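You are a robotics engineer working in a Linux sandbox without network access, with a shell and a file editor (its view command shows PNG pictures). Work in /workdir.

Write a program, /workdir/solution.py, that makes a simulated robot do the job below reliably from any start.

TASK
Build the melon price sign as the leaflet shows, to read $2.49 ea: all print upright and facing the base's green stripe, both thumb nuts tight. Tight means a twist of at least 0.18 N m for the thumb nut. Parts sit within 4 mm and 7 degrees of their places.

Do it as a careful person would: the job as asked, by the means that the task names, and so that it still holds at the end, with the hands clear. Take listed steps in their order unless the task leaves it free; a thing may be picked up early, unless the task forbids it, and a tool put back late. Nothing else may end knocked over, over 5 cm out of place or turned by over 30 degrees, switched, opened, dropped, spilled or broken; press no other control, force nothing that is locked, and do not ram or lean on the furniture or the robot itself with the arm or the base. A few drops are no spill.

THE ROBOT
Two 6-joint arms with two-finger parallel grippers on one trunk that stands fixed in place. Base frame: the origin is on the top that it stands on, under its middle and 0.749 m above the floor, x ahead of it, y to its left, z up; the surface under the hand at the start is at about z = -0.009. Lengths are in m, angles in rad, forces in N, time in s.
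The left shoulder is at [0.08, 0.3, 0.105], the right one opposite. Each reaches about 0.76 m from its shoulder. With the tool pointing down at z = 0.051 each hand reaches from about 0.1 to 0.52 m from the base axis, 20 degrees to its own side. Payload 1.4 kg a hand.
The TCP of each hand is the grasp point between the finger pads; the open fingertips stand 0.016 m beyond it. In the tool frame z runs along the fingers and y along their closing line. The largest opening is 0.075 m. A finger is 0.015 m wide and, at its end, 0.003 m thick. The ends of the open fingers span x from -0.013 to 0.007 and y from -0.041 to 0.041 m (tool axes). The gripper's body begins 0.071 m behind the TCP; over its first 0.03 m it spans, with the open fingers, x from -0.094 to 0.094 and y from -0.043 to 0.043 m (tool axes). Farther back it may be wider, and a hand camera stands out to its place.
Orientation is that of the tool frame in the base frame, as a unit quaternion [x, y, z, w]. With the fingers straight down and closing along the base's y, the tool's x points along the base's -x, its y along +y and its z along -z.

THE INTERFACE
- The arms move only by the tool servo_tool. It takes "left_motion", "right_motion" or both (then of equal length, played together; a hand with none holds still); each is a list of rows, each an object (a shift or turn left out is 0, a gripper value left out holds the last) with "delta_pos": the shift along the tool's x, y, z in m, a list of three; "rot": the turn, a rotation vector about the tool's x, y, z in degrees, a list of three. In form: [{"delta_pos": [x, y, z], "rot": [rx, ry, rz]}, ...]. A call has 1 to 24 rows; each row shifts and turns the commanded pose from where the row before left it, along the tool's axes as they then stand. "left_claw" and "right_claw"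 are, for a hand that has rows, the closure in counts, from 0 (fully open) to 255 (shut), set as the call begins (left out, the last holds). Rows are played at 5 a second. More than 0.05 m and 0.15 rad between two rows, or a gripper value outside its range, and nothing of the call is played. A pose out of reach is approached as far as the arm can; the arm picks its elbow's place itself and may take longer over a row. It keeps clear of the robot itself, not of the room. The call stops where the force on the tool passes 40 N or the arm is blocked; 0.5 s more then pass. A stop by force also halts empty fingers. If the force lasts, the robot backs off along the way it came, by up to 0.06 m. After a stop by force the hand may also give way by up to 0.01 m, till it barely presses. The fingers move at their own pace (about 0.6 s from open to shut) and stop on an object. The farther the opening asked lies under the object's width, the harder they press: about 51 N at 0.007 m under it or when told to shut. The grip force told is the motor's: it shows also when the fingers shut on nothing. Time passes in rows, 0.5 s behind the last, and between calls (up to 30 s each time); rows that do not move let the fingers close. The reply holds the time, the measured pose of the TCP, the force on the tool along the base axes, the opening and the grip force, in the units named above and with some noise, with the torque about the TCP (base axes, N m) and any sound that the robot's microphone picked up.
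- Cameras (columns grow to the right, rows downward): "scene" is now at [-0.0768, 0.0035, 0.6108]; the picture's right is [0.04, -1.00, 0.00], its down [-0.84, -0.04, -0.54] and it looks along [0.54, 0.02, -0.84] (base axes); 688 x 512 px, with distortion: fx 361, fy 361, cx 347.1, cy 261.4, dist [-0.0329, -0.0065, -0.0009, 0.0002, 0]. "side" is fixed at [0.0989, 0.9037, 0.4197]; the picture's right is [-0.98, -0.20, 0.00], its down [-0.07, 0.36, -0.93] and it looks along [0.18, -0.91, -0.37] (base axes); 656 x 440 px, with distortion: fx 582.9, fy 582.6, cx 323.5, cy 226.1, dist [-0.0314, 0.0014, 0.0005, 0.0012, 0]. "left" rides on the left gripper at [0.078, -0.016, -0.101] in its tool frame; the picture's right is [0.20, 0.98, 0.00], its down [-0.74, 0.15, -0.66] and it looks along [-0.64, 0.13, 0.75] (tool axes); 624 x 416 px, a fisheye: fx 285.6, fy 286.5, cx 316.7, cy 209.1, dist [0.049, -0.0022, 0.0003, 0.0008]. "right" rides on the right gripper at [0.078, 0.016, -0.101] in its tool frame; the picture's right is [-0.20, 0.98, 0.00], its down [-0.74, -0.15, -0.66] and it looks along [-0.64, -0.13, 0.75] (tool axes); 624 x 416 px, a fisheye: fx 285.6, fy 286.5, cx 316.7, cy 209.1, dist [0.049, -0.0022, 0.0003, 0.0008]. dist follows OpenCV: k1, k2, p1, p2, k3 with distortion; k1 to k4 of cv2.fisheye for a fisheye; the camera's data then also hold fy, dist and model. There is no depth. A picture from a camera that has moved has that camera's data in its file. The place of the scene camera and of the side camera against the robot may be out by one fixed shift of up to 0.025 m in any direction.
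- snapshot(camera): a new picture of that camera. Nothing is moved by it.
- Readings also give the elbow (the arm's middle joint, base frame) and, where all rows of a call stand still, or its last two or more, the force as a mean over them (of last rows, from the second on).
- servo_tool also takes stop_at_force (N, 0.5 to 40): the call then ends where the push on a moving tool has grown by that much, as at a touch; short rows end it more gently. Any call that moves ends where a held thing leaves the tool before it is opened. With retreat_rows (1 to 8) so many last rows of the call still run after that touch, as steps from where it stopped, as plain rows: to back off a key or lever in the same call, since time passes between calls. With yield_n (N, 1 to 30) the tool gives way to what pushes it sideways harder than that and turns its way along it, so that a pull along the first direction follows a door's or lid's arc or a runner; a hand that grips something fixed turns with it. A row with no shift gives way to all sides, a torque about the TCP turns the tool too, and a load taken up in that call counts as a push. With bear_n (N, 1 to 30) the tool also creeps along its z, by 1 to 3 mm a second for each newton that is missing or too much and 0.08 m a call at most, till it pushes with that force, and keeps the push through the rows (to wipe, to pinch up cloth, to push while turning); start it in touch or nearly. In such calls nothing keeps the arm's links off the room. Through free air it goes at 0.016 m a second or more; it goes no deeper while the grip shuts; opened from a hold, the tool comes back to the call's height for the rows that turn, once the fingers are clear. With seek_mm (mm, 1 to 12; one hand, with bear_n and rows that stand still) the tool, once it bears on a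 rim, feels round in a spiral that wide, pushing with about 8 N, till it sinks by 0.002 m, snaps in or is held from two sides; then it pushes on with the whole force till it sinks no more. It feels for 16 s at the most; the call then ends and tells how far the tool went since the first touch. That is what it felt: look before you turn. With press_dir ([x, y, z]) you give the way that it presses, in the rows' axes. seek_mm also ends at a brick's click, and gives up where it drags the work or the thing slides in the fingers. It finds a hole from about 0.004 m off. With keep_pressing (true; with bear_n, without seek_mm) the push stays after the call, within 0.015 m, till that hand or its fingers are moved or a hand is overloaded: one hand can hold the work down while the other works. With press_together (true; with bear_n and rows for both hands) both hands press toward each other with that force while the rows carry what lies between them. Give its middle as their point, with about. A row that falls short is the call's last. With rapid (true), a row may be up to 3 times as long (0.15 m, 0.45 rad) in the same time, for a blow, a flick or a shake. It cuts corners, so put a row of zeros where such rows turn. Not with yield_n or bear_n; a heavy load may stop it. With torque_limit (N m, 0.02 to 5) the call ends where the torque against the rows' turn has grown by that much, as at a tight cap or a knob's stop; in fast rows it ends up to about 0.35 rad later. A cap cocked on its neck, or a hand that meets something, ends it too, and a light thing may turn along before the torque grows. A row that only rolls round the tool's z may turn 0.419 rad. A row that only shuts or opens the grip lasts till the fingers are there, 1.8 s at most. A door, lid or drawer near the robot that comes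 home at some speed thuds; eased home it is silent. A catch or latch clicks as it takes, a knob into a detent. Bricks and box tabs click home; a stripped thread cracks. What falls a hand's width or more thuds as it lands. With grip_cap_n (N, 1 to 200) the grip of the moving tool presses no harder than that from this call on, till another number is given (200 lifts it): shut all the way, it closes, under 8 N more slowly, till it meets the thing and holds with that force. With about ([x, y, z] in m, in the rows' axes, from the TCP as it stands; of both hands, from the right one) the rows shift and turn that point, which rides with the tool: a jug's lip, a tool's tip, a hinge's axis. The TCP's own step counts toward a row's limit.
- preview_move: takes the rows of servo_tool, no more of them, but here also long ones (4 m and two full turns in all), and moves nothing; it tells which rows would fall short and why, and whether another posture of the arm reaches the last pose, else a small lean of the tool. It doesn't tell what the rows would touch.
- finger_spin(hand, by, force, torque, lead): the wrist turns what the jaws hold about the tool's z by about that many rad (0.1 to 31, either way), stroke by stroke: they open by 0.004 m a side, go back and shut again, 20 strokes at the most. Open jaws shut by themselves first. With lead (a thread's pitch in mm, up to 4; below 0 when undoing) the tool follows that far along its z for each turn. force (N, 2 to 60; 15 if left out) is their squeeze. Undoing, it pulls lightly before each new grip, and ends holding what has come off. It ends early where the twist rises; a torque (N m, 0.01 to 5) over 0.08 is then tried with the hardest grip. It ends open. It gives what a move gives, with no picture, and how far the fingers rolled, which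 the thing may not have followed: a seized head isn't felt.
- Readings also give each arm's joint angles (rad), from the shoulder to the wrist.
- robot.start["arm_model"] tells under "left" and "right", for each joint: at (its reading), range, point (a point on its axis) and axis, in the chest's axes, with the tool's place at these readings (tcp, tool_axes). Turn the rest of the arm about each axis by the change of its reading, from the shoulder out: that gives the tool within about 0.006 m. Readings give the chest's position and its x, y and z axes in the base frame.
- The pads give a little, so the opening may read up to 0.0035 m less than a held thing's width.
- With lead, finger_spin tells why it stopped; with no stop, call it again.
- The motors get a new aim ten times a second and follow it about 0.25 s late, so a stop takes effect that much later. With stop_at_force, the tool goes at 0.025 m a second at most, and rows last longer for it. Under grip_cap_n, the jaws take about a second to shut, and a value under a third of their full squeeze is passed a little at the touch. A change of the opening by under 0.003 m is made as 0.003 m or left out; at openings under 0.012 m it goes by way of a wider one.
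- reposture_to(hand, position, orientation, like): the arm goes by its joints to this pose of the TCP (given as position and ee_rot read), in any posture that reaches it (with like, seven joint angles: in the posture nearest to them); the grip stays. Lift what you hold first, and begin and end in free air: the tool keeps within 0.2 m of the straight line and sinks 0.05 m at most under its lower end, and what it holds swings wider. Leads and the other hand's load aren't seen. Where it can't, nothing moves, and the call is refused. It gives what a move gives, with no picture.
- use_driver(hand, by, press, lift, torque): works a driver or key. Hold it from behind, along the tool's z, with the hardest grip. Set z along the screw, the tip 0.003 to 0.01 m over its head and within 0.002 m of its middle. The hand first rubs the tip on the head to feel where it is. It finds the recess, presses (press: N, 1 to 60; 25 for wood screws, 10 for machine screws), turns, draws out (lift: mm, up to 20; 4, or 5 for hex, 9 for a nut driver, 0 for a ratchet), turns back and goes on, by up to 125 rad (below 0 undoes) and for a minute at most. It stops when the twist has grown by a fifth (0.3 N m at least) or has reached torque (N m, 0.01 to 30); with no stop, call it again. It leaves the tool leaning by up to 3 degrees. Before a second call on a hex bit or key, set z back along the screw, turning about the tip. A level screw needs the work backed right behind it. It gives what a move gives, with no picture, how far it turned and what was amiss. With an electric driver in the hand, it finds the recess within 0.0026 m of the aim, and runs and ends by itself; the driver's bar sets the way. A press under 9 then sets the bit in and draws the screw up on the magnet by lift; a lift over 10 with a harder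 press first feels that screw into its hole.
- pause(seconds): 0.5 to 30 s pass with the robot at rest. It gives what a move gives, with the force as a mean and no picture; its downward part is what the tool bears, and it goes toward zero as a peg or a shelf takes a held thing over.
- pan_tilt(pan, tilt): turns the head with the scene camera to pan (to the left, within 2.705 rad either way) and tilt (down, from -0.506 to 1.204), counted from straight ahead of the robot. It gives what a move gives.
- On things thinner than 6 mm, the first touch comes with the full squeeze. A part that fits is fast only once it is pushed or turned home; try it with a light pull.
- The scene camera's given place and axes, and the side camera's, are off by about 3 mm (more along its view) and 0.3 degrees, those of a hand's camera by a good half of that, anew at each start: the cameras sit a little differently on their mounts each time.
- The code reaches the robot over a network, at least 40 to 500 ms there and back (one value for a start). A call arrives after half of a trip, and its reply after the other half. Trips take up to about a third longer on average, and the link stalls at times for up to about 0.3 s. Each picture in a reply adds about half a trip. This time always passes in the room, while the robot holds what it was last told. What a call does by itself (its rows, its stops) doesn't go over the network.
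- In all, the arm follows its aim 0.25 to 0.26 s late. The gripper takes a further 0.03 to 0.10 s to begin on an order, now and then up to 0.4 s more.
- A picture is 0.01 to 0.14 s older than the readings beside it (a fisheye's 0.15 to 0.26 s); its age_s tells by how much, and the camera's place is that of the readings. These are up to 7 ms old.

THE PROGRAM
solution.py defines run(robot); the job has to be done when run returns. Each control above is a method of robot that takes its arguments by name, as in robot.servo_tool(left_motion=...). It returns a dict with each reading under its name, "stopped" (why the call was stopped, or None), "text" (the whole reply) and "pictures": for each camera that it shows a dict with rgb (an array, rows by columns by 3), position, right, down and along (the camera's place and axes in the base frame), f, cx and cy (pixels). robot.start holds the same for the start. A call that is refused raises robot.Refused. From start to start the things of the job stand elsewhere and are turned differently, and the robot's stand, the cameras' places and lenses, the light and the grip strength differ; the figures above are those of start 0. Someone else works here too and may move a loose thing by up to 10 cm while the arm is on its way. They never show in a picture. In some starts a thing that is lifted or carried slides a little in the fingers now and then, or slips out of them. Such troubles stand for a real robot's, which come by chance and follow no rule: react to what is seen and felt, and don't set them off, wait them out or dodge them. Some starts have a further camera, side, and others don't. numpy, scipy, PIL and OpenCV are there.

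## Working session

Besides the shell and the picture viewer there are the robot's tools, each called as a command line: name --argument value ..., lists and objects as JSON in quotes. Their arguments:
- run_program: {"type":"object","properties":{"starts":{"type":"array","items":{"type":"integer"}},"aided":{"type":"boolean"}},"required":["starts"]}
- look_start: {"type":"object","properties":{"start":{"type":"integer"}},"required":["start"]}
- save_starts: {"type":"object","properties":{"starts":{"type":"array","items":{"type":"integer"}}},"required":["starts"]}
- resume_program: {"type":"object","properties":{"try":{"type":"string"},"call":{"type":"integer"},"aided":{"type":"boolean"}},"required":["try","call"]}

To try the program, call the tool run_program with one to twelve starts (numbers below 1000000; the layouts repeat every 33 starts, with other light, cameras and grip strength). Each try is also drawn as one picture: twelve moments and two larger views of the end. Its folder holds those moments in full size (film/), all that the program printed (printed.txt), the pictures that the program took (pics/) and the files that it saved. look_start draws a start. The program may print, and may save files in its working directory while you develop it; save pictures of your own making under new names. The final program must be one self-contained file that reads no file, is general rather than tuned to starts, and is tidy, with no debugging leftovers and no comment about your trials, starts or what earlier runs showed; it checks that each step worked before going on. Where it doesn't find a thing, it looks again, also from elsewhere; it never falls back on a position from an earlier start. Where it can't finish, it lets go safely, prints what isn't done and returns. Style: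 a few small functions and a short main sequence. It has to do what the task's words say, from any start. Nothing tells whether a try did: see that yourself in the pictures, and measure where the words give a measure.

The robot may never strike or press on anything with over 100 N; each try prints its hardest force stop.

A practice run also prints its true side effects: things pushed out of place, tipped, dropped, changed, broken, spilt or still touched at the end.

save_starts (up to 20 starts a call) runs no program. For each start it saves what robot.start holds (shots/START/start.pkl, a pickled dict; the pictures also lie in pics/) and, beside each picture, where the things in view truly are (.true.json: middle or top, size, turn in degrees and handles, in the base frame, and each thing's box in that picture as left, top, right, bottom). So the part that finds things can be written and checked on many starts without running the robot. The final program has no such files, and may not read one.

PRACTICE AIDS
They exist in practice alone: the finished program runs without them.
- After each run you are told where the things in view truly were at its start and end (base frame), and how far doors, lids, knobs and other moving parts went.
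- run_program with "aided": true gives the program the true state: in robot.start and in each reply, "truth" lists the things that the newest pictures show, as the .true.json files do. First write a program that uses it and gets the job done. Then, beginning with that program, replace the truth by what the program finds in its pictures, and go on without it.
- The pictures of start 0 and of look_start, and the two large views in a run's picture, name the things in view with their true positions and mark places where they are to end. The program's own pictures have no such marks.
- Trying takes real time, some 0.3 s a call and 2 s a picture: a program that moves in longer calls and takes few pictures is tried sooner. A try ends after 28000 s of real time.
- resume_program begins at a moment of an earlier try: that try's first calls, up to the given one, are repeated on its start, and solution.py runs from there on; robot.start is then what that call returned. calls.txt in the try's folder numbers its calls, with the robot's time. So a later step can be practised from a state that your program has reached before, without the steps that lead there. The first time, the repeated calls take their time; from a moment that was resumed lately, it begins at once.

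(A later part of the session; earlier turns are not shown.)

```bash
cd /workdir && cat src/d_vision.py src/e_motion.py
```

```text
# ---------------------------------------------------------------- measuring with edges

def camera_pose(picture):
    T = shift(*picture['position'])
    T[:3, :3] = Rotation.from_matrix(np.transpose([picture[k] for k in ('right', 'down', 'along')])).as_matrix()
    return T


def hidden(eye, points, thing, own):
    """Which points the thing hides from the eye; own marks those that lie on the thing itself."""
    found = np.zeros(len(points), bool)
    for T, half in thing.solids():
        origin, rays = (eye - T[:3, 3]) @ T[:3, :3], (points - eye) @ T[:3, :3] + 1e-12
        a, b = (-half + 2e-4 - origin) / rays, (half - 2e-4 - origin) / rays
        enter, leave = np.minimum(a, b).max(1), np.maximum(a, b).min(1)
        found |= (0 < enter) & (enter < leave) & (np.where(own, leave, enter) < 1)
    return found


class View:
    """What a hand's camera is expected to show from where it is now."""

    def __init__(self, arm):
        self.arm, self.cell = arm, arm.cell
        self.data = arm.cell.robot.start['pictures'][arm.hand]
        self.postures = [(other.q, other.bend) for other in self.cell.arms]
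        self.covers, self.eye = list(self.robot_covers()), arm.camera.pose()[:3, 3]

    def __enter__(self):
        """Within a with block the arms count as standing where they stood for this view."""
        now = [(other.q, other.bend) for other in self.cell.arms]
        for other, (other.q, other.bend) in zip(self.cell.arms, self.postures):
            other.wobble(1)
        self.postures = now
        return self

    def __exit__(self, *error):
        self.__enter__()

    def project(self, points):
        """Pixels of points given in the camera's frame."""
        zoom, dx, dy = self.cell.belief.mean[self.arm.lens]
        r = np.hypot(points[..., 0], points[..., 1]) + 1e-12
        angle = np.arctan2(r, points[..., 2])
        scale = self.data['f'] * (1 + zoom) * angle * np.polyval([*self.data['dist'][::-1], 1], angle ** 2) / r
        return points[..., :2] * scale[..., None] + [self.data['cx'] + dx, self.data['cy'] + dy]

    def rays(self, pixels):
        """Directions in the camera's frame in which the pixels look."""
        offsets, table = (pixels - [self.data['cx'], self.data['cy']]) / self.data['f'], np.linspace(0, 1.4, 100)
        r = norm(offsets, axis=1) + 1e-9
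        angle = np.interp(r, table * np.polyval([*self.data['dist'][::-1], 1], table ** 2), table)
        return np.c_[offsets * (np.sin(angle) / r)[:, None], np.cos(angle)]

    def robot_covers(self):
        """For the lens rim and each piece of the robot: the pixels it covers, and its bounding planes on the near side."""
        rim = np.ones(self.data['rgb'].shape[:2], np.uint8)
        cv2.circle(rim, (round(self.data['cx']), round(self.data['cy'])), round(1.14 * self.data['f']), 0, -1)
        rim[[0, -1]] = rim[:, [0, -1]] = 1
        yield rim, np.zeros((0, 3)), np.zeros(0)
        for arm in self.cell.arms:
            frames = inv(self.arm.camera.pose()) @ arm.frames(arm.q)
            for link, balls in arm_balls(arm.hand, arm.opening):
                points = apply(frames[link], (balls[:, None, :3] + balls[:, None, 3:] * SPHERE).reshape(-1, 3))
                normals = SPHERE @ frames[link][:3, :3].T
                bounds = (points @ normals.T).max(0)
                points = points[points[:, 2] > np.maximum(.3 * norm(points, axis=1), .035)]
                if len(points) > 2:
                    hull = cv2.convexHull(self.project(points).round().astype(np.int32))
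                    cover = cv2.polylines(cv2.fillConvexPoly(np.zeros_like(rim), hull, 1), [hull], True, 1, 4)
                    yield cover, normals[bounds < 0], bounds[bounds < 0] + .006 * (arm is self.arm and arm.opening < .008)

    def pixels(self, points):
        """Pixels of points of the room, and whether the robot leaves them in sight."""
        local = apply(inv(self.arm.camera.pose()), points)
        pixels, seen = self.project(local), np.ones(local.shape[:-1], bool)
        index = np.clip(pixels, 0, np.array(self.data['rgb'].shape[1::-1]) - 1).astype(int)
        for cover, normals, bounds in self.covers:
            covered = seen & (cover[index[..., 1], index[..., 0]] > 0)
            seen[covered] = (local[covered] @ normals.T > bounds - .001).any(1)
        return pixels, seen

    def in_sight(self, thing, points):
        """Pixels of points given in the thing's frame, and whether nothing but the thing itself hides them."""
        points = apply(thing.pose(), points)
        pixels, seen = self.pixels(points)
        for other in self.cell.things.values():
            seen &= (other is thing) | ~hidden(self.eye, points.reshape(-1, 3), other, False).reshape(seen.shape)
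        return pixels, seen

    def edges(self, things):
        """Visible edge samples: pixel, normal, kind, edge number, owner, pixel shift per uncertain number."""
        camera, camera_sway, found = self.arm.camera.pose(), self.arm.camera.sway(), []
        to_camera, eye = inv(camera), camera[:3, 3]
        for owner, thing in enumerate(things):
            T, edges = thing.pose(), thing.shape.edges
            points = apply(T, edges[:, :3])
            facing = (edges[:, 6:12].reshape(-1, 2, 3) @ ((eye - points) @ T[:3, :3])[..., None])[..., 0] > 0
            pixels, keep = self.pixels(points)
            keep &= facing.any(1) & ~(facing.all(1) & (edges[:, 12] == ROUND))
            for part in self.cell.load_of(thing)[1:]:
                keep &= (edges[:, 12] != HOLE) | (np.abs(apply(inv(part.pose()), points)) > part.shape.size / [2, 2, 1] + .003).any(1)
            along = self.project(apply(to_camera @ T, edges[:, :3] + edges[:, 3:6])) - pixels
            length = norm(along, axis=1) + 1e-9
            grain = np.hypot(1, .08 / norm(points - eye, axis=1))
            keep &= np.diff(np.floor(np.cumsum(np.minimum(length / grain / (2 if thing.parent in self.cell.arms else 3.5), 1) * keep)), prepend=0) > 0
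            points, pixels, normals = points[keep], pixels[keep], (along[:, ::-1] * [-1, 1] * (grain / length)[:, None])[keep]
            nudged = self.project(apply(to_camera, points[:, None] + 1e-5 * np.eye(3))) - pixels[:, None]
            slope = (nudged @ normals[..., None])[..., 0] / 1e-5
            H = np.c_[slope, np.cross(points, slope)] @ (thing.sway() - camera_sway)
            H[:, self.arm.lens] = np.c_[((pixels - [self.data['cx'], self.data['cy']]) * normals).sum(1), normals]
            found.append(np.c_[points, pixels, normals, edges[keep, 12:], np.full(len(H), owner), H / grain[keep, None] ** 2])
        found = np.vstack(found)
        for thing in self.cell.things.values():
            if len(found):
                found = found[~hidden(eye, found[:, :3], thing, thing in things and found[:, 9] == things.index(thing))]
        return found[:, 3:5], found[:, 5:7], *found[:, 7:10].T.astype(int), found[:, 10:]


SPHERE = np.array([p / norm(p) for p in itertools.product((-1, 0, 1), repeat=3) if any(p)])


def best_fit(A, offsets, weights, starts, widths):
    """Soft matching of predicted edges to candidate offsets from many starts; returns the best."""
    for width in widths:
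        pull = weights * np.exp(-.5 * ((offsets - (starts @ A.T)[..., None]) / width) ** 2)
        total = pull.sum(2) + .15
        trust, target = 1 - .15 / total, (pull * offsets).sum(2) / total
        stiffness = max(2 * width, 1) ** 2 * np.eye(A.shape[1]) + (A.T * trust[:, None]) @ A
        starts = np.linalg.solve(stiffness, (target @ A)[..., None])[..., 0]
    best = np.argmax(np.log(total).sum(1) - (starts ** 2).sum(1))
    return starts[best], trust[best], target[best] / (trust[best] + 1e-9)


class Photo(View):
    """A new picture of a hand's camera."""

    def __init__(self, arm):
        arm.cell.read(arm.cell.robot.pause(seconds=.5))
        super().__init__(arm)
        self.rgb = arm.cell.robot.snapshot(camera=arm.hand)['pictures'][arm.hand]['rgb']
        self.light = cv2.GaussianBlur(255 * (self.rgb.astype(np.float32) / 255) ** 2.2, (0, 0), .6)
        self.expected, self.found, self.surprise = collections.Counter(), collections.Counter(), 0

    def colours(self, thing, points):
        """Colours at rows of points of the thing, and whether these are in sight."""
        pixels, seen = self.in_sight(thing, points)
        return log_colours(sample(cv2.GaussianBlur(self.rgb, (3, 3), .7), pixels)) - self.arm.wood, seen

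    def contrasts(self, pixels, normals, kinds, reach):
        """Offsets and weights of the strongest steps in colour along each normal."""
        steps = np.arange(-reach - 1.5, reach + 1.6, .5)
        lines = pixels[:, None] + steps[:, None] * normals[:, None]
        side = normals[:, None, ::-1] * [1, -1]
        colour = np.mean([cv2.remap(self.light, (lines + k * side).astype(np.float32), None, cv2.INTER_LINEAR,
                                    borderMode=cv2.BORDER_REPLICATE) for k in range(-2, 3)], 0)
        change = colour[:, 2:] - colour[:, :-2]
        size = np.sqrt((change ** 2).mean(2)) * ((kinds[:, None] != HOLE) | (change.sum(2) > 0))
        a, b, c = size[:, :-2], size[:, 1:-1], size[:, 2:]
        strength = ((b > a) & (b >= c)) * b / np.sqrt(colour[:, 2:-2].mean(2) + 20)
        offsets = steps[2:-2] + np.clip(.25 * (a - c) / np.minimum(a - 2 * b + c, -1e-6), -1, 1)
        best = np.arange(len(pixels))[:, None], np.argsort(-strength, 1)[:, :6 if reach > 5 else 2]
        return offsets[best], strength[best] ** 3 / (strength[best] ** 3 + .027)

    def match(self, things, least=.55):
        """Fits the edges of things to the picture; the belief keeps the fit if enough of them are there."""
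        belief = self.cell.belief
        pixels, normals, kinds, numbers, owners, H = self.edges(things)
        if len(H) < 10:
            return 0
        prior, root = belief.mean, belief.root()
        widest = min(36, 3 * np.percentile(norm(H @ root, axis=1), 90) + 3)
        z = np.zeros(len(prior))
        for stage, reach in enumerate([r for r in (widest, widest / 4, widest / 10) if r > 2.5] + [2]):
            if stage:
                belief.mean = prior + root @ z
                pixels, normals, kinds, numbers, owners, H = self.edges(things)
                belief.mean = prior
                if len(H) < 10:
                    return 0
            A = H @ root
            offsets, weights = self.contrasts(pixels, normals, kinds, reach)
            offsets += (A @ z)[:, None]
            some = slice(None, None, 1 + len(A) // 250 * (reach > 4))
            power, modes = (part[..., -24:] for part in np.linalg.eigh(A.T @ A / len(A)))
            scatter = self.cell.random.normal(size=(80 if reach > 10 else 25 if reach > 4 else 1, 24))
            scatter[0] = 0
            starts = z @ modes + scatter / np.sqrt(1 + bool(stage) * np.abs(power) * (4 / reach) ** 2)
            widths = np.geomspace(max(reach / 4.5, .8), max(reach / 24, .7), 8 if reach > 4 else 4)
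            fit, trust, target = best_fit(A[some] @ modes, offsets[some], weights[some], starts, widths)
            z = modes @ fit
        worth = 1 / np.sqrt(3 + np.bincount(numbers)[numbers])
        for owner, thing in enumerate(things):
            self.expected[thing], self.found[thing] = worth @ (owners == owner), worth @ ((owners == owner) & (trust > .5))
        share, self.surprise = np.average(trust > .5, weights=worth), z @ z
        if share > least:
            weight = trust / (.2 + .06 * np.bincount(numbers, trust)[numbers])
            spread = inv(np.eye(len(z)) + A.T * weight @ A)
            belief.mean, belief.cov = prior + root @ spread @ (A.T * weight @ target), root @ spread @ root.T
        return share

    def share(self, thing):
        return self.found[thing] / max(self.expected[thing], 3)

    def lacks(self, thing, least=.4):
        found, expected = (sum(counts[part] for part in self.cell.load_of(thing)) for counts in (self.found, self.expected))
        return expected > 8 and found < least * expected

    def match_loosely(self, thing, things, noise, jumps=(0,)):
        """Like match, but lets the thing have moved by a jump and the noise where that explains clearly more edges."""
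        belief, outcomes = self.cell.belief, []
        prior = belief.mean, belief.cov
        for loose, jump in [(False, 0)] + [(True, jump) for jump in jumps]:
            belief.mean, belief.cov = prior
            thing.loosen(noise * loose)
            belief.mean[thing.at[:3]] += jump
            share = self.match(things)
            count = sum(self.expected[t] for t in things)
            missing = (1 - share) * count + loose * (.07 * count + 1.5) + .3 * self.surprise
            if not loose or (share > .6 and count > .7 * outcomes[0][1]):
                outcomes.append((missing, count, belief.mean, belief.cov, self.expected.copy(), self.found.copy()))
            if share > .88 or count < 8:
                break
        _, _, belief.mean, belief.cov, self.expected, self.found = min(outcomes, key=lambda outcome: outcome[0])
        if belief.mean is not outcomes[0][2]:
            note('   moved', thing.name, np.array([o[:2] for o in outcomes]).ravel(), 1000 * (belief.mean - prior[0])[thing.at])

    def match_ends(self, thing):
        """Slides the strip along itself onto its lime colour; edges tell little about that."""
        (length, depth, height), belief = thing.shape.size, self.cell.belief
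        x, shifts, eye = np.arange(-170, 171) * MM, np.arange(-45, 46) * MM, apply(inv(thing.pose()), self.eye)[0]
        colours, seen = self.colours(thing, np.stack(np.broadcast_arrays(x, [[-MM], [0], [MM]], height / 2), -1))
        overhang = np.abs(x - eye[0]) / max(abs(2 * eye[1] / depth), abs(2 * eye[2] / height - 1), 1)
        votes = seen.all(0) * np.clip(limeness(colours).max(0) / .12 - 1.8, -1, 1)
        scores = (np.abs(x - shifts[:, None]) < length / 2 + overhang) @ votes - .2 * np.abs(shifts) / MM
        if scores.max() > max(scores[45] + 2, 35) and self.share(thing) > .55:
            note('   ends', thing.name, shifts[np.argmax(scores)] * 1000, scores.max(), scores[45])
            thing.loosen(doubt([2, 0, 0], 0))
            belief.mean[thing.at[0]] += shifts[np.argmax(scores)]
            self.match([thing])

    def match_all(self):
        roots = [thing for thing in self.cell.things.values() if thing.root() is thing]
        sizes = {thing: len(self.edges(self.cell.load_of(thing))[0]) for thing in roots}
        for thing in sorted(filter(sizes.get, roots), key=sizes.get, reverse=True):
            if thing.parent in self.cell.arms:
                self.match_loosely(thing, [thing], thing.slide(3, 4))
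            else:
                thing.loosen(thing.drift(.2, .03))
                self.match_loosely(thing, self.cell.load_of(thing), thing.drift(4, 2, askew=thing.fallen))
            for part in self.cell.load_of(thing)[1:]:
                if part.shape in (POST, BAR) and self.expected[part] > 8 and self.share(part) < .7:
                    self.match_loosely(part, [part], 5 * part.play())
        return self


SLIDES = np.kron([[-.008], [.008], [-.016], [.016]], [[0, 0, 1], [1, 0, 0]])


def look(arm, sought=None):
    """Takes a picture and corrects the belief with all known things that it shows; searches wider for a sought one."""
    photo = Photo(arm).match_all()
    if sought and sought.parent in arm.cell.arms and photo.share(sought) < .85:
        photo.match_loosely(sought, [sought], sought.slide(3, 3), SLIDES)
    if sought and sought.root() is not sought and photo.share(sought) < .7:
        photo.match_loosely(sought, [sought], 2 * sought.play())
    if sought and photo.lacks(sought) and sought.root().parent is arm.cell.table:
        photo.match_loosely(sought.root(), arm.cell.load_of(sought.root()), sought.root().drift(12, 3))
    if sought and sought.shape is STRIP:
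        photo.match_ends(sought)
    return photo


def common_spots(photos):
    """Spots seen in two pictures: the numbers of both pictures and the two rays."""
    sift, matcher, spots, pairs = cv2.SIFT_create(1200, contrastThreshold=.02), cv2.BFMatcher(), [], []
    for photo in photos:
        keys, looks = sift.detectAndCompute(photo.rgb, 1 - np.max([cover for cover, *_ in photo.covers], 0))
        spots.append((photo.rays(np.reshape([key.pt for key in keys], (-1, 2))), looks))
    for (i, (rays, looks)), (j, (other_rays, other_looks)) in itertools.combinations(enumerate(spots), 2):
        if min(len(rays), len(other_rays)) > 2:
            forth, back = ({a.queryIdx: a.trainIdx for a, b in matcher.knnMatch(*two, 2) if a.distance < .72 * b.distance}
                           for two in ((looks, other_looks), (other_looks, looks)))
            found = [np.r_[i, j, rays[a], other_rays[b]] for a, b in forth.items()
                     if back.get(b) == a and rays[a] @ other_rays[b] < .9999]
            pairs += found[::1 + len(found) // 40]
    pairs = np.reshape(pairs, (-1, 8))
    return pairs[:, :2].T.astype(int), np.array([pairs[:, 2:5], pairs[:, 5:]])


def align_cameras(photos):
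    """Corrects the calibration of the arms so that the rays to a spot from different pictures meet."""
    belief, (numbers, rays) = photos[0].cell.belief, common_spots(photos)
    prior, root = belief.mean, belief.root()
    z = np.zeros(len(prior))
    for width in np.geomspace(.08, .005, 16):
        poses, sways = [], []
        for photo in photos:
            with photo:
                poses.append(photo.arm.camera.pose())
                sways.append(photo.arm.camera.sway() @ root)
        poses, sways = np.array(poses)[numbers], np.array(sways)[numbers]
        (a, b), eyes = (poses[..., :3, :3] @ rays[..., None])[..., 0], poses[..., :3, 3]
        moments = np.cross(eyes, [a, b])
        scale = norm(np.cross(eyes[1] - eyes[0], [a, b]), axis=(0, 2))
        miss = (a * moments[1] + b * moments[0]).sum(1) / scale
        slope = np.c_[np.cross(b, a), np.cross(moments[1], a) + np.cross(b, moments[0])] / scale[:, None]
        A = (slope[:, None] @ (sways[1] - sways[0]))[:, 0]
        weight = 1e4 / (1 + (miss / width) ** 4)
        spread = inv(np.eye(len(z)) + A.T * weight @ A)
        z = spread @ (A.T * weight @ (A @ z - miss))
        belief.mean = prior + root @ z
    belief.cov = root @ spread @ root.T


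# ---------------------------------------------------------------- moving without touching

PARK = np.array([0, -.6, 1.45, 1.48, 0, 0])
ESCAPE = np.array([.025, .06, .12])
MAST = np.vstack([beads((0, 0, 10), (0, 0, 50), 58, 2), beads((-5, 0, 110), (-130, 0, 600), 35, 10)])


class Room:
    """All that an arm must keep clear of. Spared things are left out; postures are those of the other arm."""

    def __init__(self, arm, spared=(), postures=None):
        self.arm, self.load = arm, arm.held()
        solids = arm.cell.solids([self.load, *spared])
        self.poses, self.halves = inv([T for T, _ in solids]), np.array([half for _, half in solids])
        other = arm.other()
        groups = other.balls(other.q, 0)[:1]
        for q in [other.q] if postures is None else postures:
            groups += [(centres, radii + .012 * (radii > .03)) for centres, radii in other.balls(q, other.opening)[1:]]
        self.posts = np.vstack([MAST, np.column_stack(joined(groups))])

    def gaps(self, centres, radii):
        """Clearance of each ball from the surroundings."""
        gap = ball_gaps(centres, radii, self.posts[:, :3], self.posts[:, 3])
        points = np.ascontiguousarray(centres.reshape(-1, 3).T)
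        for T, half in zip(self.poses, self.halves):
            outside = np.maximum(np.abs(T[:3, :3] @ points + T[:3, 3:]) - half[:, None], 0)
            gap = np.minimum(gap, np.sqrt((outside ** 2).sum(0)).reshape(gap.shape) - radii)
        return gap

    def check(self, q, opening, loaded=False):
        """Centres and clearances of the arm's balls, for a list of readings q."""
        groups = self.arm.balls(q, opening)
        if loaded and self.load:
            points = self.load.shape.points
            groups.append((apply(self.arm.frames(q)[-1] @ self.load.local(), points), np.full(len(points), .002)))
        (centres, radii), outer = joined(groups[1:]), joined(groups[4:])
        gap = self.gaps(centres, radii)
        own = gap[:, -len(outer[1]):]
        np.minimum(own, ball_gaps(*outer, *joined(groups[:3])) + .005, out=own)
        return centres, gap

    def clearance(self, q, opening, loaded=False):
        return self.check(q, opening, loaded)[1].min(1) if len(q) else np.zeros(0)


def joined(groups):
    return np.concatenate([c for c, _ in groups], -2), np.concatenate([r for _, r in groups])


def ball_gaps(centres, radii, others, other_radii):
    square = ((centres ** 2).sum(-1)[..., None] + (others ** 2).sum(-1)[..., None, :]
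              - 2 * centres @ np.swapaxes(others, -1, -2))
    return (np.sqrt(np.abs(square)) - other_radii).min(-1) - radii


def route(arm, goal):
    """A joint path to the goal that keeps a margin, which may shrink only toward its two ends."""
    room, random = Room(arm), arm.cell.random
    end_centres, end_gaps = room.check(np.array([arm.q, goal]), arm.opening, True)
    end_margins = end_gaps - .3 * np.abs(end_gaps) - .001

    def free(a, b, margin=.025, growth=.15):
        for step in (.2, .025):
            q = np.linspace(a, b, int(np.abs(b - a).max() / step) + 3)
            centres, gaps = room.check(q, arm.opening, True)
            away = norm(centres[:, None] - end_centres, axis=-1)
            if wrist_radius(q).min() < .04 or (gaps < np.minimum(margin, (end_margins + growth * away).min(1))).any():
                return False
        return True

    if end_gaps[1].min() < -.004:
        return []
    if free(arm.q, goal):
        return [goal]
    trees = [[[arm.q]], [[goal]]]
    for tree in trees:
        T = arm.frames(tree[0][0])[-1]
        for way_out in (T @ shift(z=-ESCAPE), shift(z=ESCAPE) @ T, T @ shift(ESCAPE, 0, -ESCAPE), T @ shift(-ESCAPE, 0, -ESCAPE)):
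            path = tree[0]
            for via in np.clip(arm.joints(way_out), LOW, HIGH):
                if free(path[-1], via, growth=.06):
                    path = path + [via]
                    tree.append(path)
    for attempt in range(500):
        caution, boldness = (.025 - attempt * 3e-5, .15 - attempt * 2e-4), min(1, .15 + attempt / 80)
        via = arm.q + np.clip(random.uniform(-.3, 1.3), 0, 1) * (goal - arm.q)
        via[1:5] += random.uniform(0, boldness) * (PARK - via)[1:5]
        via = np.clip(via + random.normal(0, .4 * boldness * random.random(), 6), LOW + .03, HIGH - .03)
        reached = []
        for tree in trees:
            nearest = sorted(tree, key=lambda path: norm(path[-1] - via))[:3]
            reached.append(next((path + [via] for path in nearest if free(path[-1], via, *caution)), None))
            tree += filter(None, reached[-1:])
        if all(reached):
            rest, path = reached[0] + reached[1][-2::-1], []
            while len(rest) > 1:
                rest = rest[next(k for k in range(len(rest) - 1, 0, -1) if k == 1 or free(rest[0], rest[k])):]
                path.append(rest[0])
            return path
    return []


def reach(arm, q):
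    """Goes to the readings q if there is a free way; tells whether there was."""
    for load in filter(None, [arm.held(), arm.other().held()]):
        load.loosen(load.slide(2, 1))
    for _ in range(2):
        path = route(arm, np.clip(q, LOW, HIGH))
        if not path:
            return False
        arm.bias *= .3
        if arm.drive(path[:-1] + [np.clip(path[-1] + lead(arm, path[-1] - [arm.q, *path][-2]), LOW, HIGH)]):
            arm.trim_aim()
            break
    return True


def travel(arm, q):
    if not reach(arm, q):
        raise Setback(f'no free way for the {arm.hand} arm')


def lead(arm, step):
    """How far the command must run ahead for the joints to make this step against their friction."""
    return FRICTION * np.clip(step / .002, -1, 1) + arm.bias


def make_way(arm, postures):
    """Parks the arm high up and clear of the postures that the other arm is going to take."""
    parks = PARK + np.outer([0, .5, 1, -.5, 1.4], [SIDE[arm.hand], 0, 0, 0, 0, 0])
    parks[:, 5] = 0 if arm.held() else arm.q[5]
    theirs = joined([group for q in postures for group in arm.other().balls(q, .075)])
    room = np.minimum(ball_gaps(*joined(arm.balls(parks, .075)[2:]), *theirs).min(1), .09)
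    order = np.argsort((Room(arm, postures=[]).clearance(parks, .075) < .03) - room, kind='stable')
    return any(np.abs(arm.q - q).max() < .1 or reach(arm, q) for q in parks[order])


def park_both(cell):
    """Parks the arms in whichever order they get past each other."""
    for arm in 2 * cell.arms:
        make_way(arm, [arm.other().q])


def open_to(arm, opening):
    """Sets the opening of the empty hand, after withdrawing it if something is near the fingers."""
    if abs(arm.opening - opening) < .002:
        return
    if min(Room(arm).clearance(arm.q[None], w)[0] for w in np.linspace(arm.opening, opening, 4)) < .005:
        if not make_way(arm, [arm.other().q]):
            raise Setback(f'no room to open the {arm.hand} hand')
    arm.grip(opening)


def steer(arm, T, pace=.4):
    """Moves the tool in a straight line to a pose close by."""
    move, ahead = untwist(inv(arm.pose()) @ T), lead(arm, arm.joints(T) - arm.q)
    shares = np.linspace(0, 1, int(max(norm(move[:3]) / .015, norm(move[3:]) / .13)) + 2)[1:]
    arm.drive([np.clip(arm.joints(arm.pose() @ twist(move * u)) + ahead, LOW, HIGH) for u in shares], pace)


def learn(arm, T, gain=.4):
    """Remembers by how much the joints fell short of the tool pose T."""
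    bias = arm.bias + gain * (arm.joints(T) - arm.q)
    move = jacobian(arm.frames(arm.q), T[:3, 3]) @ bias
    arm.bias = bias / max(1, norm(move[:3]) / .009, norm(move[3:]) / .03, norm(bias) / .08)


def settle(arm, target, tolerance=.001, tries=4):
    """Steers until the tool is at the pose that target() gives."""
    for _ in range(tries):
        error = untwist(inv(arm.pose()) @ target())
        if norm(error[:3]) + .03 * norm(error[3:]) < tolerance:
            break
        steer(arm, target())
        learn(arm, target())
```

```bash
cd /workdir && cat src/c_belief.py src/f_plan.py
```

```text
# ---------------------------------------------------------------- what is where

class Setback(Exception):
    """A step did not work out and may be tried again."""


class Astray(Setback):
    """Something is not where it was thought to be."""


class Belief:
    """One Gaussian over all uncertain numbers: arm calibration, lenses, poses of things."""

    def __init__(self):
        self.mean, self.cov = np.zeros(0), np.zeros((0, 0))

    def add(self, sigma):
        at = np.arange(len(sigma)) + len(self.mean)
        self.mean, self.cov = np.pad(self.mean, (0, len(at))), np.pad(self.cov, (0, len(at)))
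        self.blur(at, np.diag(sigma))
        return at

    def root(self):
        return np.linalg.cholesky(self.cov + 1e-13 * np.eye(len(self.cov)))

    def impose(self, row, excess, sigma):
        """Takes in that a combination of the numbers is too high by the excess, give or take sigma."""
        gain = self.cov @ row / (row @ self.cov @ row + sigma ** 2)
        self.mean, self.cov = self.mean - gain * excess, self.cov - np.outer(gain, row @ self.cov)

    def blur(self, at, noise, keep=1.):
        """Lets the numbers fade to the share keep and adds the columns of noise as new doubt."""
        scale = np.ones(len(self.mean))
        scale[at] = keep
        self.mean, self.cov = self.mean * scale, self.cov * np.outer(scale, scale)
        self.cov[np.ix_(at, at)] += noise @ noise.T


def doubt(shifts, turns, frame=np.eye(4)):
    """Pose noise in mm and degrees along the axes of a frame."""
    return adjoint(frame) * np.r_[np.multiply(shifts, [MM] * 3), np.multiply(turns, [PI / 180] * 3)]


class Frame:
    """An uncertain pose that rides on its parent."""

    def __init__(self, belief, parent, local, noise):
        self.belief, self.at = belief, belief.add([0] * 6)
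        self.attach(parent, local, noise)

    def attach(self, parent, local, noise):
        self.parent, self.rest = parent, local
        self.belief.blur(self.at, noise, keep=0)

    def loosen(self, noise):
        self.belief.blur(self.at, noise)

    def local(self):
        return self.rest @ twist(self.belief.mean[self.at])

    def pose(self):
        return self.parent.pose() @ self.local() if self.parent else self.local()

    def sway(self):
        """The twist of this frame in the room per unit of each uncertain number."""
        J = self.parent.sway() if self.parent else np.zeros((6, len(self.belief.mean)))
        J[:, self.at] = adjoint(self.pose())
        return J


class Thing(Frame):
    def __init__(self, cell, name, shape, parent, local, noise):
        super().__init__(cell.belief, parent, local, noise)
        self.cell, self.name, self.shape = cell, name, shape
        self.homes, self.fallen, self.unread = [], False, (-1, 1) * (shape is BASE)
        cell.things[name] = self

    def root(self):
        """The thing on the table or in a hand that carries this one."""
        return self.parent.root() if isinstance(self.parent, Thing) else self

    def lost(self):
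        return self.middle()[2] < -1

    def middle(self):
        return (self.pose() @ [0, 0, self.shape.size[2] / 2, 1])[:3]

    def reverse(self, axis):
        """Takes the thing to be turned by half a turn about its middle."""
        T = shift(z=self.shape.size[2] / 2) @ turn(axis, PI) @ shift(z=-self.shape.size[2] / 2)
        self.attach(self.parent, self.local() @ T, adjoint(T) @ self.belief.root()[self.at])

    def drift(self, mm, degrees, pose=None, askew=False):
        """Doubt about a thing that may have been pushed along the table, or may even lie askew."""
        size, middle = self.shape.size, shift(z=self.shape.size[2] / 2)
        if askew:
            return doubt(.7 * mm, np.degrees(mm * MM / np.sqrt(size @ size - size ** 2)), middle)
        middle[:3, :3] = (self.pose() if pose is None else pose)[:3, :3].T
        return doubt([mm, mm, 0], [0, 0, max(degrees, mm * self.fallen * .06 / size.max())], middle)

    def slide(self, mm, degrees):
        """Doubt about a held thing that may have slid and turned between the pads."""
        by_edges = self.shape.size[1] < .01 and abs(self.local()[1, 1]) < .5
        return doubt([mm, mm / 20, mm], degrees * np.array([.3, 3, .3] if by_edges else [.1, 1, .1]), inv(self.local()) @ PAD)

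    def play(self):
        """Doubt about a part that sits loosely in its seat, or in its holder."""
        if self.shape.size[0] > .1:
            return doubt([.7, .7, .2], [3 if self.root().shape is PANEL_HOLDER else .2 if self.shape is BAR else .5, .1, .2])
        return doubt([.4, .4, .1], [3 if self.shape.size[1] < .01 else .4, .4, 1.5])

    def solids(self):
        """Its boxes as (pose, half size)."""
        boxes = self.shape.boxes
        return list(zip(self.pose() @ shift(*boxes[:, :3].T), boxes[:, 3:]))


MASSES = np.array([[0, 0, 0, 0], [0, 0, .13, 1.24], [.12, 0, .055, .85], [.05, 0, -.055, .46],
                   [0, 0, 0, .35], [-.005, 0, -.04, .5]])
OFFSET = np.array([.005, .008, .009, .05, .04, .055])
LEVERS = np.array([[0, 0, 0, .24, 0, 0], [0, 0, 0, 0, -.166, .044], [0] * 6])
WOBBLE = np.array([.0015, .0007, .0008, .0015, .0018, .002])
PLAY = np.array([.0027, .0002, 0, .0015, .0025, .0005])
SAG = np.array([0, .001, .0012, .008, .012, 0])
FRICTION = np.radians([.2, .5, .38, .3, .27, .28])
STILL = {'delta_pos': [0, 0, 0]}


class Arm:
    """One arm: its readings, its commanded pose, and the errors between readings and truth."""

    def __init__(self, cell, hand):
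        self.cell, self.hand, belief, start = cell, hand, cell.belief, cell.robot.start
        self.foot = shift(.06, .3 * SIDE[hand])
        self.stand = Frame(belief, None, self.foot @ turn('y', -.015), doubt(1.5, [.25, .4, .2]))
        self.at = belief.add(np.r_[np.zeros(6), WOBBLE, PLAY / 2, SAG / 2, .005, .005, .003])
        belief.blur(np.r_[self.at[:6], self.at[24:]], np.r_[np.eye(6), LEVERS] * OFFSET)
        belief.mean[self.at[12:24]] = np.r_[PLAY, SAG]
        self.q, self.lash, self.bias = np.zeros((3, 6))
        self.read(start)
        self.aim, self.aim_doubt = links(hand, self.q)[-1], np.zeros((6, 6))
        self.camera = Frame(belief, self, inv(self.aim) @ camera_pose(start['pictures'][hand]),
                            doubt([1.3, 1.3, 2], .2))
        self.lens = belief.add([.003, .8, .8])

    def read(self, reply):
        a, s = reply[self.hand + '_joint angles'], SIDE[self.hand]
        frames = links(self.hand, np.array([-s * a[0], a[1], a[3], a[4], s * (a[5] - PI / 2), s * a[6]]))
        frames[-1][:3, 3] = reply[self.hand + '_position']
        step = joints_for(self.hand, frames[-1]) - self.q
        self.q = self.q + step
        self.opening = reply[self.hand + '_grip_width']
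        self.torque = np.array(reply[self.hand + '_wrist_torque'])
        self.lash = np.clip(self.lash - step / .003, -1, 1)
        centres = np.array([apply(T, m[:3])[0] for T, m in zip(frames, MASSES)])
        load = np.array([np.cross(MASSES[j:, 3] @ (centres[j:] - frames[j][:3, 3]), -9.8 * UP)
                         @ frames[j][:3, AXES[j]] for j in range(6)])
        self.bend = np.hstack([np.eye(6), np.eye(6), np.diag(np.clip(40 * load + self.lash, -1, 1)), np.diag(load)])
        self.wobble(min(1, norm(step) / .5))

    def wobble(self, share):
        """A move renews this share of the errors that differ from one posture to the next."""
        self.cell.belief.blur(self.at[6:12], np.diag(WOBBLE) * (share + .2 * (share > .002)) ** .5, (1 - share) ** .5)

    def miss(self, q):
        """What the true joint angles have over the readings q."""
        errors = self.cell.belief.mean[self.at]
        return self.bend @ errors[:24] + joints_per_shift(self.hand, q) @ errors[24:]

    def frames(self, q):
        """True link frames at the readings q."""
        root = self.stand.pose() @ inv(self.foot)
        return [root @ T for T in links(self.hand, q + self.miss(q))]

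    def joints(self, T):
        """Readings at which the tool truly is at T; out of reach the elbow's is that of a straight arm."""
        q = true = joints_for(self.hand, self.foot @ inv(self.stand.pose()) @ T)
        for _ in range(2 if q.size > 200 else 5):
            q = true - self.miss(q)
        return np.where(true[..., 2:3] > .4, q, true)

    def pose(self):
        return self.frames(self.q)[-1]

    def sway(self):
        J = self.stand.sway()
        J[:, self.at] = jacobian(self.frames(self.q), np.zeros(3)) @ np.c_[self.bend, joints_per_shift(self.hand, self.q)]
        return J

    def balls(self, q, opening):
        """Groups of (centres in the room, radii)."""
        frames = self.frames(q)
        return [(apply(frames[link], balls[:, :3]), balls[:, 3]) for link, balls in arm_balls(self.hand, opening)]

    def other(self):
        return next(arm for arm in self.cell.arms if arm is not self)

    def held(self):
        return next((thing for thing in self.cell.things.values() if thing.parent is self), None)

    def play(self, rows, **options):
        """Runs rows; tells whether they were all played in full."""
        for i in range(0, len(rows), 24):
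            reply = self.cell.robot.servo_tool(**{self.hand + '_motion': rows[i:i + 24]}, **options)
            self.cell.read(reply)
            if reply['stopped'] or 'out of reach' in reply['text']:
                self.aim = links(self.hand, self.q - FRICTION * self.lash * (not reply['stopped']))[-1]
                if reply['stopped'] and 'torque' not in reply['stopped']:
                    self.other().aim = links(self.other().hand, self.other().q)[-1]
                    raise Setback(reply['stopped'])
                return False
        return True

    def drive(self, path, pace=1., **options):
        """Commands straight joint moves through the points of a path; tells whether they were played in full."""
        rows, here = [], self.q
        for goal in path:
            begin = joints_for(self.hand, self.aim)
            probe = links(self.hand, np.linspace(begin, goal, 9))[-1]
            steps = np.array([untwist(step) for step in inv(probe[:-1]) @ probe[1:]])
            count = 8 * max(norm(steps[:, :3], axis=1).max() / .04, norm(steps[:, 3:], axis=1).max() / .14) / pace
            for T in links(self.hand, np.linspace(begin, goal, int(count) + 2)[1:])[-1]:
                step, self.aim = untwist(inv(self.aim) @ T), T
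                rows.append({'delta_pos': step[:3].tolist(), 'rot': np.degrees(step[3:]).tolist()})
            rows += [STILL] * int(count * pace > 1)
        played = self.play(rows, **options)
        lag = untwist(inv(self.aim) @ links(self.hand, self.q)[-1])
        if norm(lag[:3]) > .03 or norm(lag[3:]) > .2:
            if path[-1] is not here:
                self.drive([self.q])
            self.aim = links(self.hand, self.q)[-1] if path[-1] is here else self.aim
            raise Setback(f'the {self.hand} arm is held back')
        return played

    def trim_aim(self):
        """Corrects the commanded pose, which the robot never tells, by where the arm has come to rest in free air."""
        frames = links(self.hand, self.q)
        H, noise = inv(jacobian(frames, np.zeros(3))), doubt(1, .12, frames[-1])
        spread = self.aim_doubt + noise @ noise.T
        gain = spread @ H.T @ inv(H @ spread @ H.T + .008 ** 2 * np.eye(6))
        self.aim = twist(gain @ (self.q - FRICTION * self.lash / 2 - joints_for(self.hand, self.aim))) @ self.aim
        self.aim_doubt = spread - gain @ H @ spread

    def grip(self, opening, wait=2):
        self.play([STILL] * wait, **{self.hand + '_claw': int(np.clip(round(255 * (1 - opening / .075)), 0, 255))})


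class Cell:
    """The robot and all that is known of the table in front of it."""

    def __init__(self, robot):
        self.robot, self.belief, self.things = robot, Belief(), {}
        self.random = np.random.default_rng(0)
        self.table = Frame(self.belief, None, shift(z=-.006), doubt([0, 0, 4], 0))
        self.arms = [Arm(self, hand) for hand in SIDE]

    def read(self, reply):
        for arm in self.arms:
            arm.read(reply)

    def solids(self, spared):
        """Boxes of the table, the arms' foot plates and all things but the spared ones."""
        return ([(self.table.pose() @ shift(z=-.1), np.array([2, 2, .1]))]
                + [(arm.foot @ shift(z=-.008), np.array([.04, .1, .01])) for arm in self.arms]
                + [solid for thing in self.things.values() if thing not in spared for solid in thing.solids()])

    def load_of(self, thing):
        """The thing, followed by all that it carries."""
        return [thing] + [part for other in self.things.values() if other.parent is thing for part in self.load_of(other)]


# ---------------------------------------------------------------- choosing grasps

RETREATS = np.array([[side, 0, -back, *lean, 0] for back in (.025, .045, .07, .1) for side in (0, -.035, .035)
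                     for lean in ((0, 0), (0, .2), (0, -.2), (0, .4), (0, -.4), (.25, 0), (-.25, 0))])
WAYS_OUT = np.array([[PAD @ twist(share * retreat) @ inv(PAD) for share in (.2, .5, .75, 1)] for retreat in RETREATS])
STANDOFF = shift(z=-.04)
LIFT = .035
SPARE = .018
GRIP_SPOTS = {
    TILE: [(0, 54, 0), (-7, 55, .4), (7, 55, .4), (0, 34, 1), (0, 17, 1)],
    POST: [(0, 125, .2), (0, 95, 0), (0, 60, .2), (0, 25, 1)],
    STRIP: [(x, z, .5 * (x == 0) + (z - 8) / 4) for x in (-45, 0, 45) for z in (8, 11, 15)] + [(-85, 12, 2), (85, 12, 2)],
    PANEL: [(x, z, .5 * (x == 0) + (z > 26)) for x in (-45, 0, 45) for z in (26, 37)],
    BAR: [(0, 9, 0), (-50, 9, .8), (50, 9, .8), (-85, 9, 3), (85, 9, 3), (-50, 3, 2), (50, 3, 2)],
    NUT: [(0, 11, 0), (0, 13, .2)],
    MELON: [(0, 28, 0), (0, 35, .3), (0, 20, .3), (-20, 34, 1), (20, 34, 1), (0, 12, 1)],
    STAR: [(0, 40, 0), (-15, 40, .7), (15, 40, .7), (0, 52, .3), (0, 24, .3), (0, 13, 1)]}
EDGE_SPOTS = {TILE: [(0, 20), (0, 48)], STRIP: [(-30, 9), (30, 9)], PANEL: [(-30, 23.5), (30, 23.5)], BAR: [(0, 6)],
              MELON: [(0, 42)], STAR: [(0, 39.5)], POST: [], NUT: []}
LEANS = PAD @ turn('x', np.array([0, .2, -.2, .4, -.4, .6, -.6])) @ inv(PAD)


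def pinches_of(shape):
    """Where the pads may meet on the part, as (frame with y along the closing line, gripped width, cost)."""
    faces = [(np.eye(4), shape.size[1])]
    faces += [(turn('z', PI / 2), shape.size[0])] * (shape is POST)
    faces += [(turn('z', a), shape.size[0]) for a in np.radians(range(20, 180, 20))] * (shape is NUT)
    edges, span = (turn('x', PI / 2), shape.size[2]) if shape.size[0] > .1 else (turn('z', PI / 2), shape.size[0])
    return ([(shift(x * MM, 0, z * MM) @ face, width, cost) for x, z, cost in GRIP_SPOTS[shape] for face, width in faces]
            + [(shift(x * MM, y, z * MM) @ edges, span, 4 + 300 * abs(y)) for x, z in EDGE_SPOTS[shape] for y in (-.006, 0, .006)])


def grasps_of(shape):
    """Tool poses in the part's frame, with the gripped width and a cost for each."""
    found = [(pinch @ turn('z', flip) @ turn('y', tilt) @ DOWN @ inv(PAD), width, cost)
             for pinch, width, cost in pinches_of(shape) for flip in (0, PI)
             for tilt in np.radians(np.r_[-45:46:5, 52.5:100:7.5, -52.5:-100:-7.5, 120:241:20])]
    poses, widths, costs = map(np.array, zip(*found))
    body = np.vstack([balls for link, balls in arm_balls('left', 0)[:-4] if link == 6])
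    outside = np.abs(apply(poses, body[:, :3])[:, :, None] - shape.boxes[:, :3]) - shape.boxes[:, 3:]
    fits = (norm(np.maximum(outside, 0), axis=-1).min(-1) - body[:, 3]).min(-1) > .004
    return poses[fits], widths[fits], costs[fits]


def strain(room, stages):
    """Cost of each grasp from joint limits and clearance over stages (tool poses, openings); inf if it can't be."""
    joints = [room.arm.joints(tools) for tools, _ in stages]
    spare = np.min([slack(q) for q in joints], 0)
    cost = np.where(spare > .025, (np.maximum(.2 - spare, 0) / .1) ** 2, np.inf)
    cost += (np.maximum(np.abs(joints[0][:, 4]) - .8, 0) / .4) ** 2 + (np.maximum(.8 - joints[0][:, 2], 0) / .3) ** 2
    gap = np.full(len(cost), .008)
    for q, (_, openings) in zip(joints, stages):
        for opening in np.unique(openings):
            some = np.isfinite(cost) & (openings == opening) & (gap > .001)
            gap[some] = np.minimum(gap[some], room.clearance(q[some], opening))
    return np.where(gap > .001, cost + ((.008 - gap) / .004) ** 2, np.inf)


def handling_cost(arm, part, way, poses, widths):
    """Cost of each grasp for taking the part along a way of poses, the last of which is a wish only."""
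    room, tools = Room(arm, [part], postures=[]), way[0] @ poses
    stages = [(T @ poses, widths) for T in way[:-1]] + [(tools @ T, widths + SPARE) for T in shift(z=[0, -.012])]
    wishes = [(way[-1] @ poses, widths), (tools @ STANDOFF, widths + SPARE)]
    return strain(room, stages) + np.minimum(strain(room, wishes), 6) / 2 + np.arccos(np.clip(-tools[:, 2, 2], -1, 1)) ** 2


def way_out(arm, tool):
    """Stops, in the frame of a tool pose, on a free straight line to where the hand is well clear of everything."""
    q = arm.joints(tool @ WAYS_OUT)
    gap = Room(arm).clearance(q.reshape(-1, 6), arm.opening).reshape(len(q), -1)
    worth = np.minimum(gap[:, -1], .025) + 4 * np.minimum(gap.min(1), .006) + np.minimum(slack(q).min(1), .03)
    return WAYS_OUT[np.argmax(worth - np.abs(RETREATS) @ [.1, 0, .04, .02, .005, 0])]


def above(arm, T, low, high):
    """The tool pose T raised as far as the arm can within the limits."""
    tools = shift(z=np.linspace(high, low, 8)) @ T
    q = arm.joints(tools[:-1])
    return tools[np.argmax(np.r_[(slack(q) > .02) & (Room(arm).clearance(q, arm.opening) > .002), True])]


def meeting_places(cell):
    """Poses between the arms at which a part might change hands."""
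    places = shift(*cell.random.uniform([.24, -.08, .2], [.4, .08, .38], (700, 3)).T)
    places[:, :3, :3] = Rotation.random(700, random_state=1).as_matrix()
    return places


def hand_over_costs(arms, poses, widths, places):
    """Cost of a hand-over between each left and each right grasp, and the joint slack of each at each place."""
    hands, spare = [], []
    for arm, tools, width in zip(arms, poses, widths):
        balls = np.array([np.vstack([b for link, b in arm_balls(arm.hand, w + .004) if link == 6]) for w in width])
        hands.append((apply(tools, balls[..., :3]), balls[0, :, 3] + .25 * np.maximum(-balls[0, :, 2], 0)))
        q = arm.joints(places @ tools[:, None])
        spare.append(np.minimum(slack(q), np.minimum(1.4 - np.abs(q[..., 4]), q[..., 2] - .5)))
    gap = np.array([ball_gaps(*hands[1], centres, hands[0][1]).min(1) for centres in hands[0][0]])
    chances = (spare[0] > .2).astype(float) @ (spare[1] > .2).T
    cost = 7 + (np.maximum(.02 - gap, 0) / .007) ** 2 + 10 / (chances + 1)
    return np.where((gap > .005) & (chances > 3), cost, np.inf), spare


def pick_costs(job, poses, widths):
    """Cost of each grasp for each arm to pick the part up; for a part far off it chooses a job.lean of the hand."""
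    part = job.part
    way_up = shift(z=np.array([.003, .022 if part.shape is POST else .015, LIFT])) @ part.pose()
    options = []
    for lean in LEANS[:1 if isinstance(part.parent, Thing) else None]:
        costs = np.array([handling_cost(arm, part, way_up, poses @ lean, widths) for arm in part.cell.arms])
        options.append((np.sort(costs, None)[3] + 10 * abs(lean[1, 2]), lean, costs))
    _, job.lean, costs = min(options, key=first)
    return costs


def plan(cell, job):
    """The cheapest chain of (arm, grasp, width) from where the part is to its seat; it also chooses job.turn and job.tip."""
    part, (poses, widths, costs) = job.part, grasps_of(job.part.shape)
    if part.parent in cell.arms:
        poses, widths, costs = np.r_[poses, [inv(part.local())]], np.r_[widths, part.parent.opening], np.r_[costs, 0]
        begin = np.full((2, len(poses)), np.inf)
        begin[cell.arms.index(part.parent), -1] = 0
    else:
        begin = pick_costs(job, poses, widths) + costs
    finish = [[handling_cost(arm, part, job.way(*manner), poses, widths) + job.reluctance(arm, manner[1]) for manner in job.manners]
              for arm in cell.arms]
    manners, finish = np.argmin(finish, 1), np.min(finish, 1) + costs
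    cost, chain = (begin + finish).min(), [np.unravel_index(np.argmin(begin + finish), begin.shape)]
    for allowance in (7, 18, 20, 24, 30) * (part.shape is not NUT):
        if cost > begin.min() + finish.min() + allowance:
            cost, chain = min((cost, chain), chain_of_hands(cell, (poses, widths, costs), begin, finish, job.chain))
    if part.shape in (NUT, BAR) and cost > begin.min() + finish.min() + 25 * (1 + job.relays):
        side, k = np.unravel_index(np.argmin(begin), begin.shape)
        return [(cell.arms[side], poses[k], widths[k]), cell.table]
    if not np.isfinite(cost):
        raise Setback(f'no grasp for the {part.name}')
    (job.turn, job.tip), job.chain, job.cost = job.manners[manners[chain[-1]]], [k for _, k in chain[1:]], cost
    return [(cell.arms[side], poses[k], widths[k]) for side, k in chain]


def chain_of_hands(cell, grasps, begin, finish, favourites):
    """Shortest way over hand-overs among some of the grasps; returns its cost and a list of (side, grasp number)."""
    poses, widths, costs = grasps
    chosen = [np.unique([*np.argsort(begin[side])[:60], *np.argsort(finish[side])[:60], *favourites,
                         *np.argsort((1 + costs) * cell.random.random(len(poses)))[:90]]) for side in (0, 1)]
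    across = hand_over_costs(cell.arms, [poses[k] for k in chosen], [widths[k] for k in chosen], meeting_places(cell))[0]
    nodes = [(side, k) for side in (0, 1) for k in chosen[side]]
    steps, n = np.full((len(nodes),) * 2, np.inf), len(across)
    steps[:n, n:], steps[n:, :n] = across + costs[chosen[1]] / 2, across.T + costs[chosen[0]] / 2
    last = to_go = np.array([finish[node] for node in nodes])
    for _ in range(3):
        to_go = np.minimum(to_go, (steps + to_go).min(1))
    chain = [np.argmin([begin[node] for node in nodes] + to_go)]
    while to_go[chain[-1]] < last[chain[-1]]:
        chain.append(np.argmin(steps[chain[-1]] + to_go))
    return begin[nodes[chain[0]]] + to_go[chain[0]], [nodes[i] for i in chain]


def viewpoints(arm, focus, postures=None, distances=(.14, .4)):
    """Readings at which the arm is well clear and its camera has the point in view."""
    random, count = arm.cell.random, 9000
    cameras = np.tile(np.eye(4), (count, 1, 1))
    cameras[:, :3, :3] = Rotation.from_quat(random.normal(size=(count, 4))).as_matrix()
    aside = turn('y', random.uniform(-.6, .6, count)) @ turn('x', random.uniform(-.5, -.1, count))
    q = arm.joints(shift(*focus) @ cameras @ shift(z=-random.uniform(*distances, count)) @ aside @ inv(arm.camera.local()))
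    q = q[(slack(q) > .08) & (np.abs(q[:, 4]) < 1.2) & (q[:, 2] > .5) & (links(arm.hand, q)[-1][:, 2, 3] > .06)]
    return q[Room(arm, postures=postures).clearance(q, .075) > .025]


def doubt_after(arm, q, other_q, things, wanted):
    """Variance left in the wanted combinations of numbers after a picture of things, with the arms at these readings."""
    here, arm.q, arm.other().q = (arm.q, arm.other().q), q, other_q
    *_, numbers, _, H = View(arm).edges(things)
    arm.q, arm.other().q = here
    cov = 9 * arm.cell.belief.cov + 1e-7 * np.eye(H.shape[1])
    information = inv(cov) + H.T / (.2 + .06 * np.bincount(numbers)[numbers]) @ H
    return np.trace(wanted @ np.linalg.solve(information, wanted.T))


def take_view(arm, things, focus, wanted, postures):
    """Moves the empty hand to where its camera will tell most about the wanted numbers, clear of the other arm's postures."""
    choices = viewpoints(arm, focus, postures)
    eyes = (arm.frames(choices)[-1] @ arm.camera.local())[:, :3, 3] - focus
    eyes /= norm(eyes, axis=1)[:, None]
    edge_on = (np.abs(eyes @ things[0].pose()[:3, 1]) < .35) & (things[0].shape not in (POST, NUT))
    choices = choices[(eyes[:, 2] > .3) & (~edge_on | (np.sum(~edge_on & (eyes[:, 2] > .3)) < 3))][:60]
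    open_to(arm, .075)
    return any(reach(arm, q) for q in sorted(choices, key=lambda q: doubt_after(arm, q, postures[0], things, wanted))[:4])


def point_sway(frame, point):
    """How a point of the room that rides on the frame shifts with the uncertain numbers."""
    return (adjoint(shift(*-point)) @ frame.sway())[:3]
```

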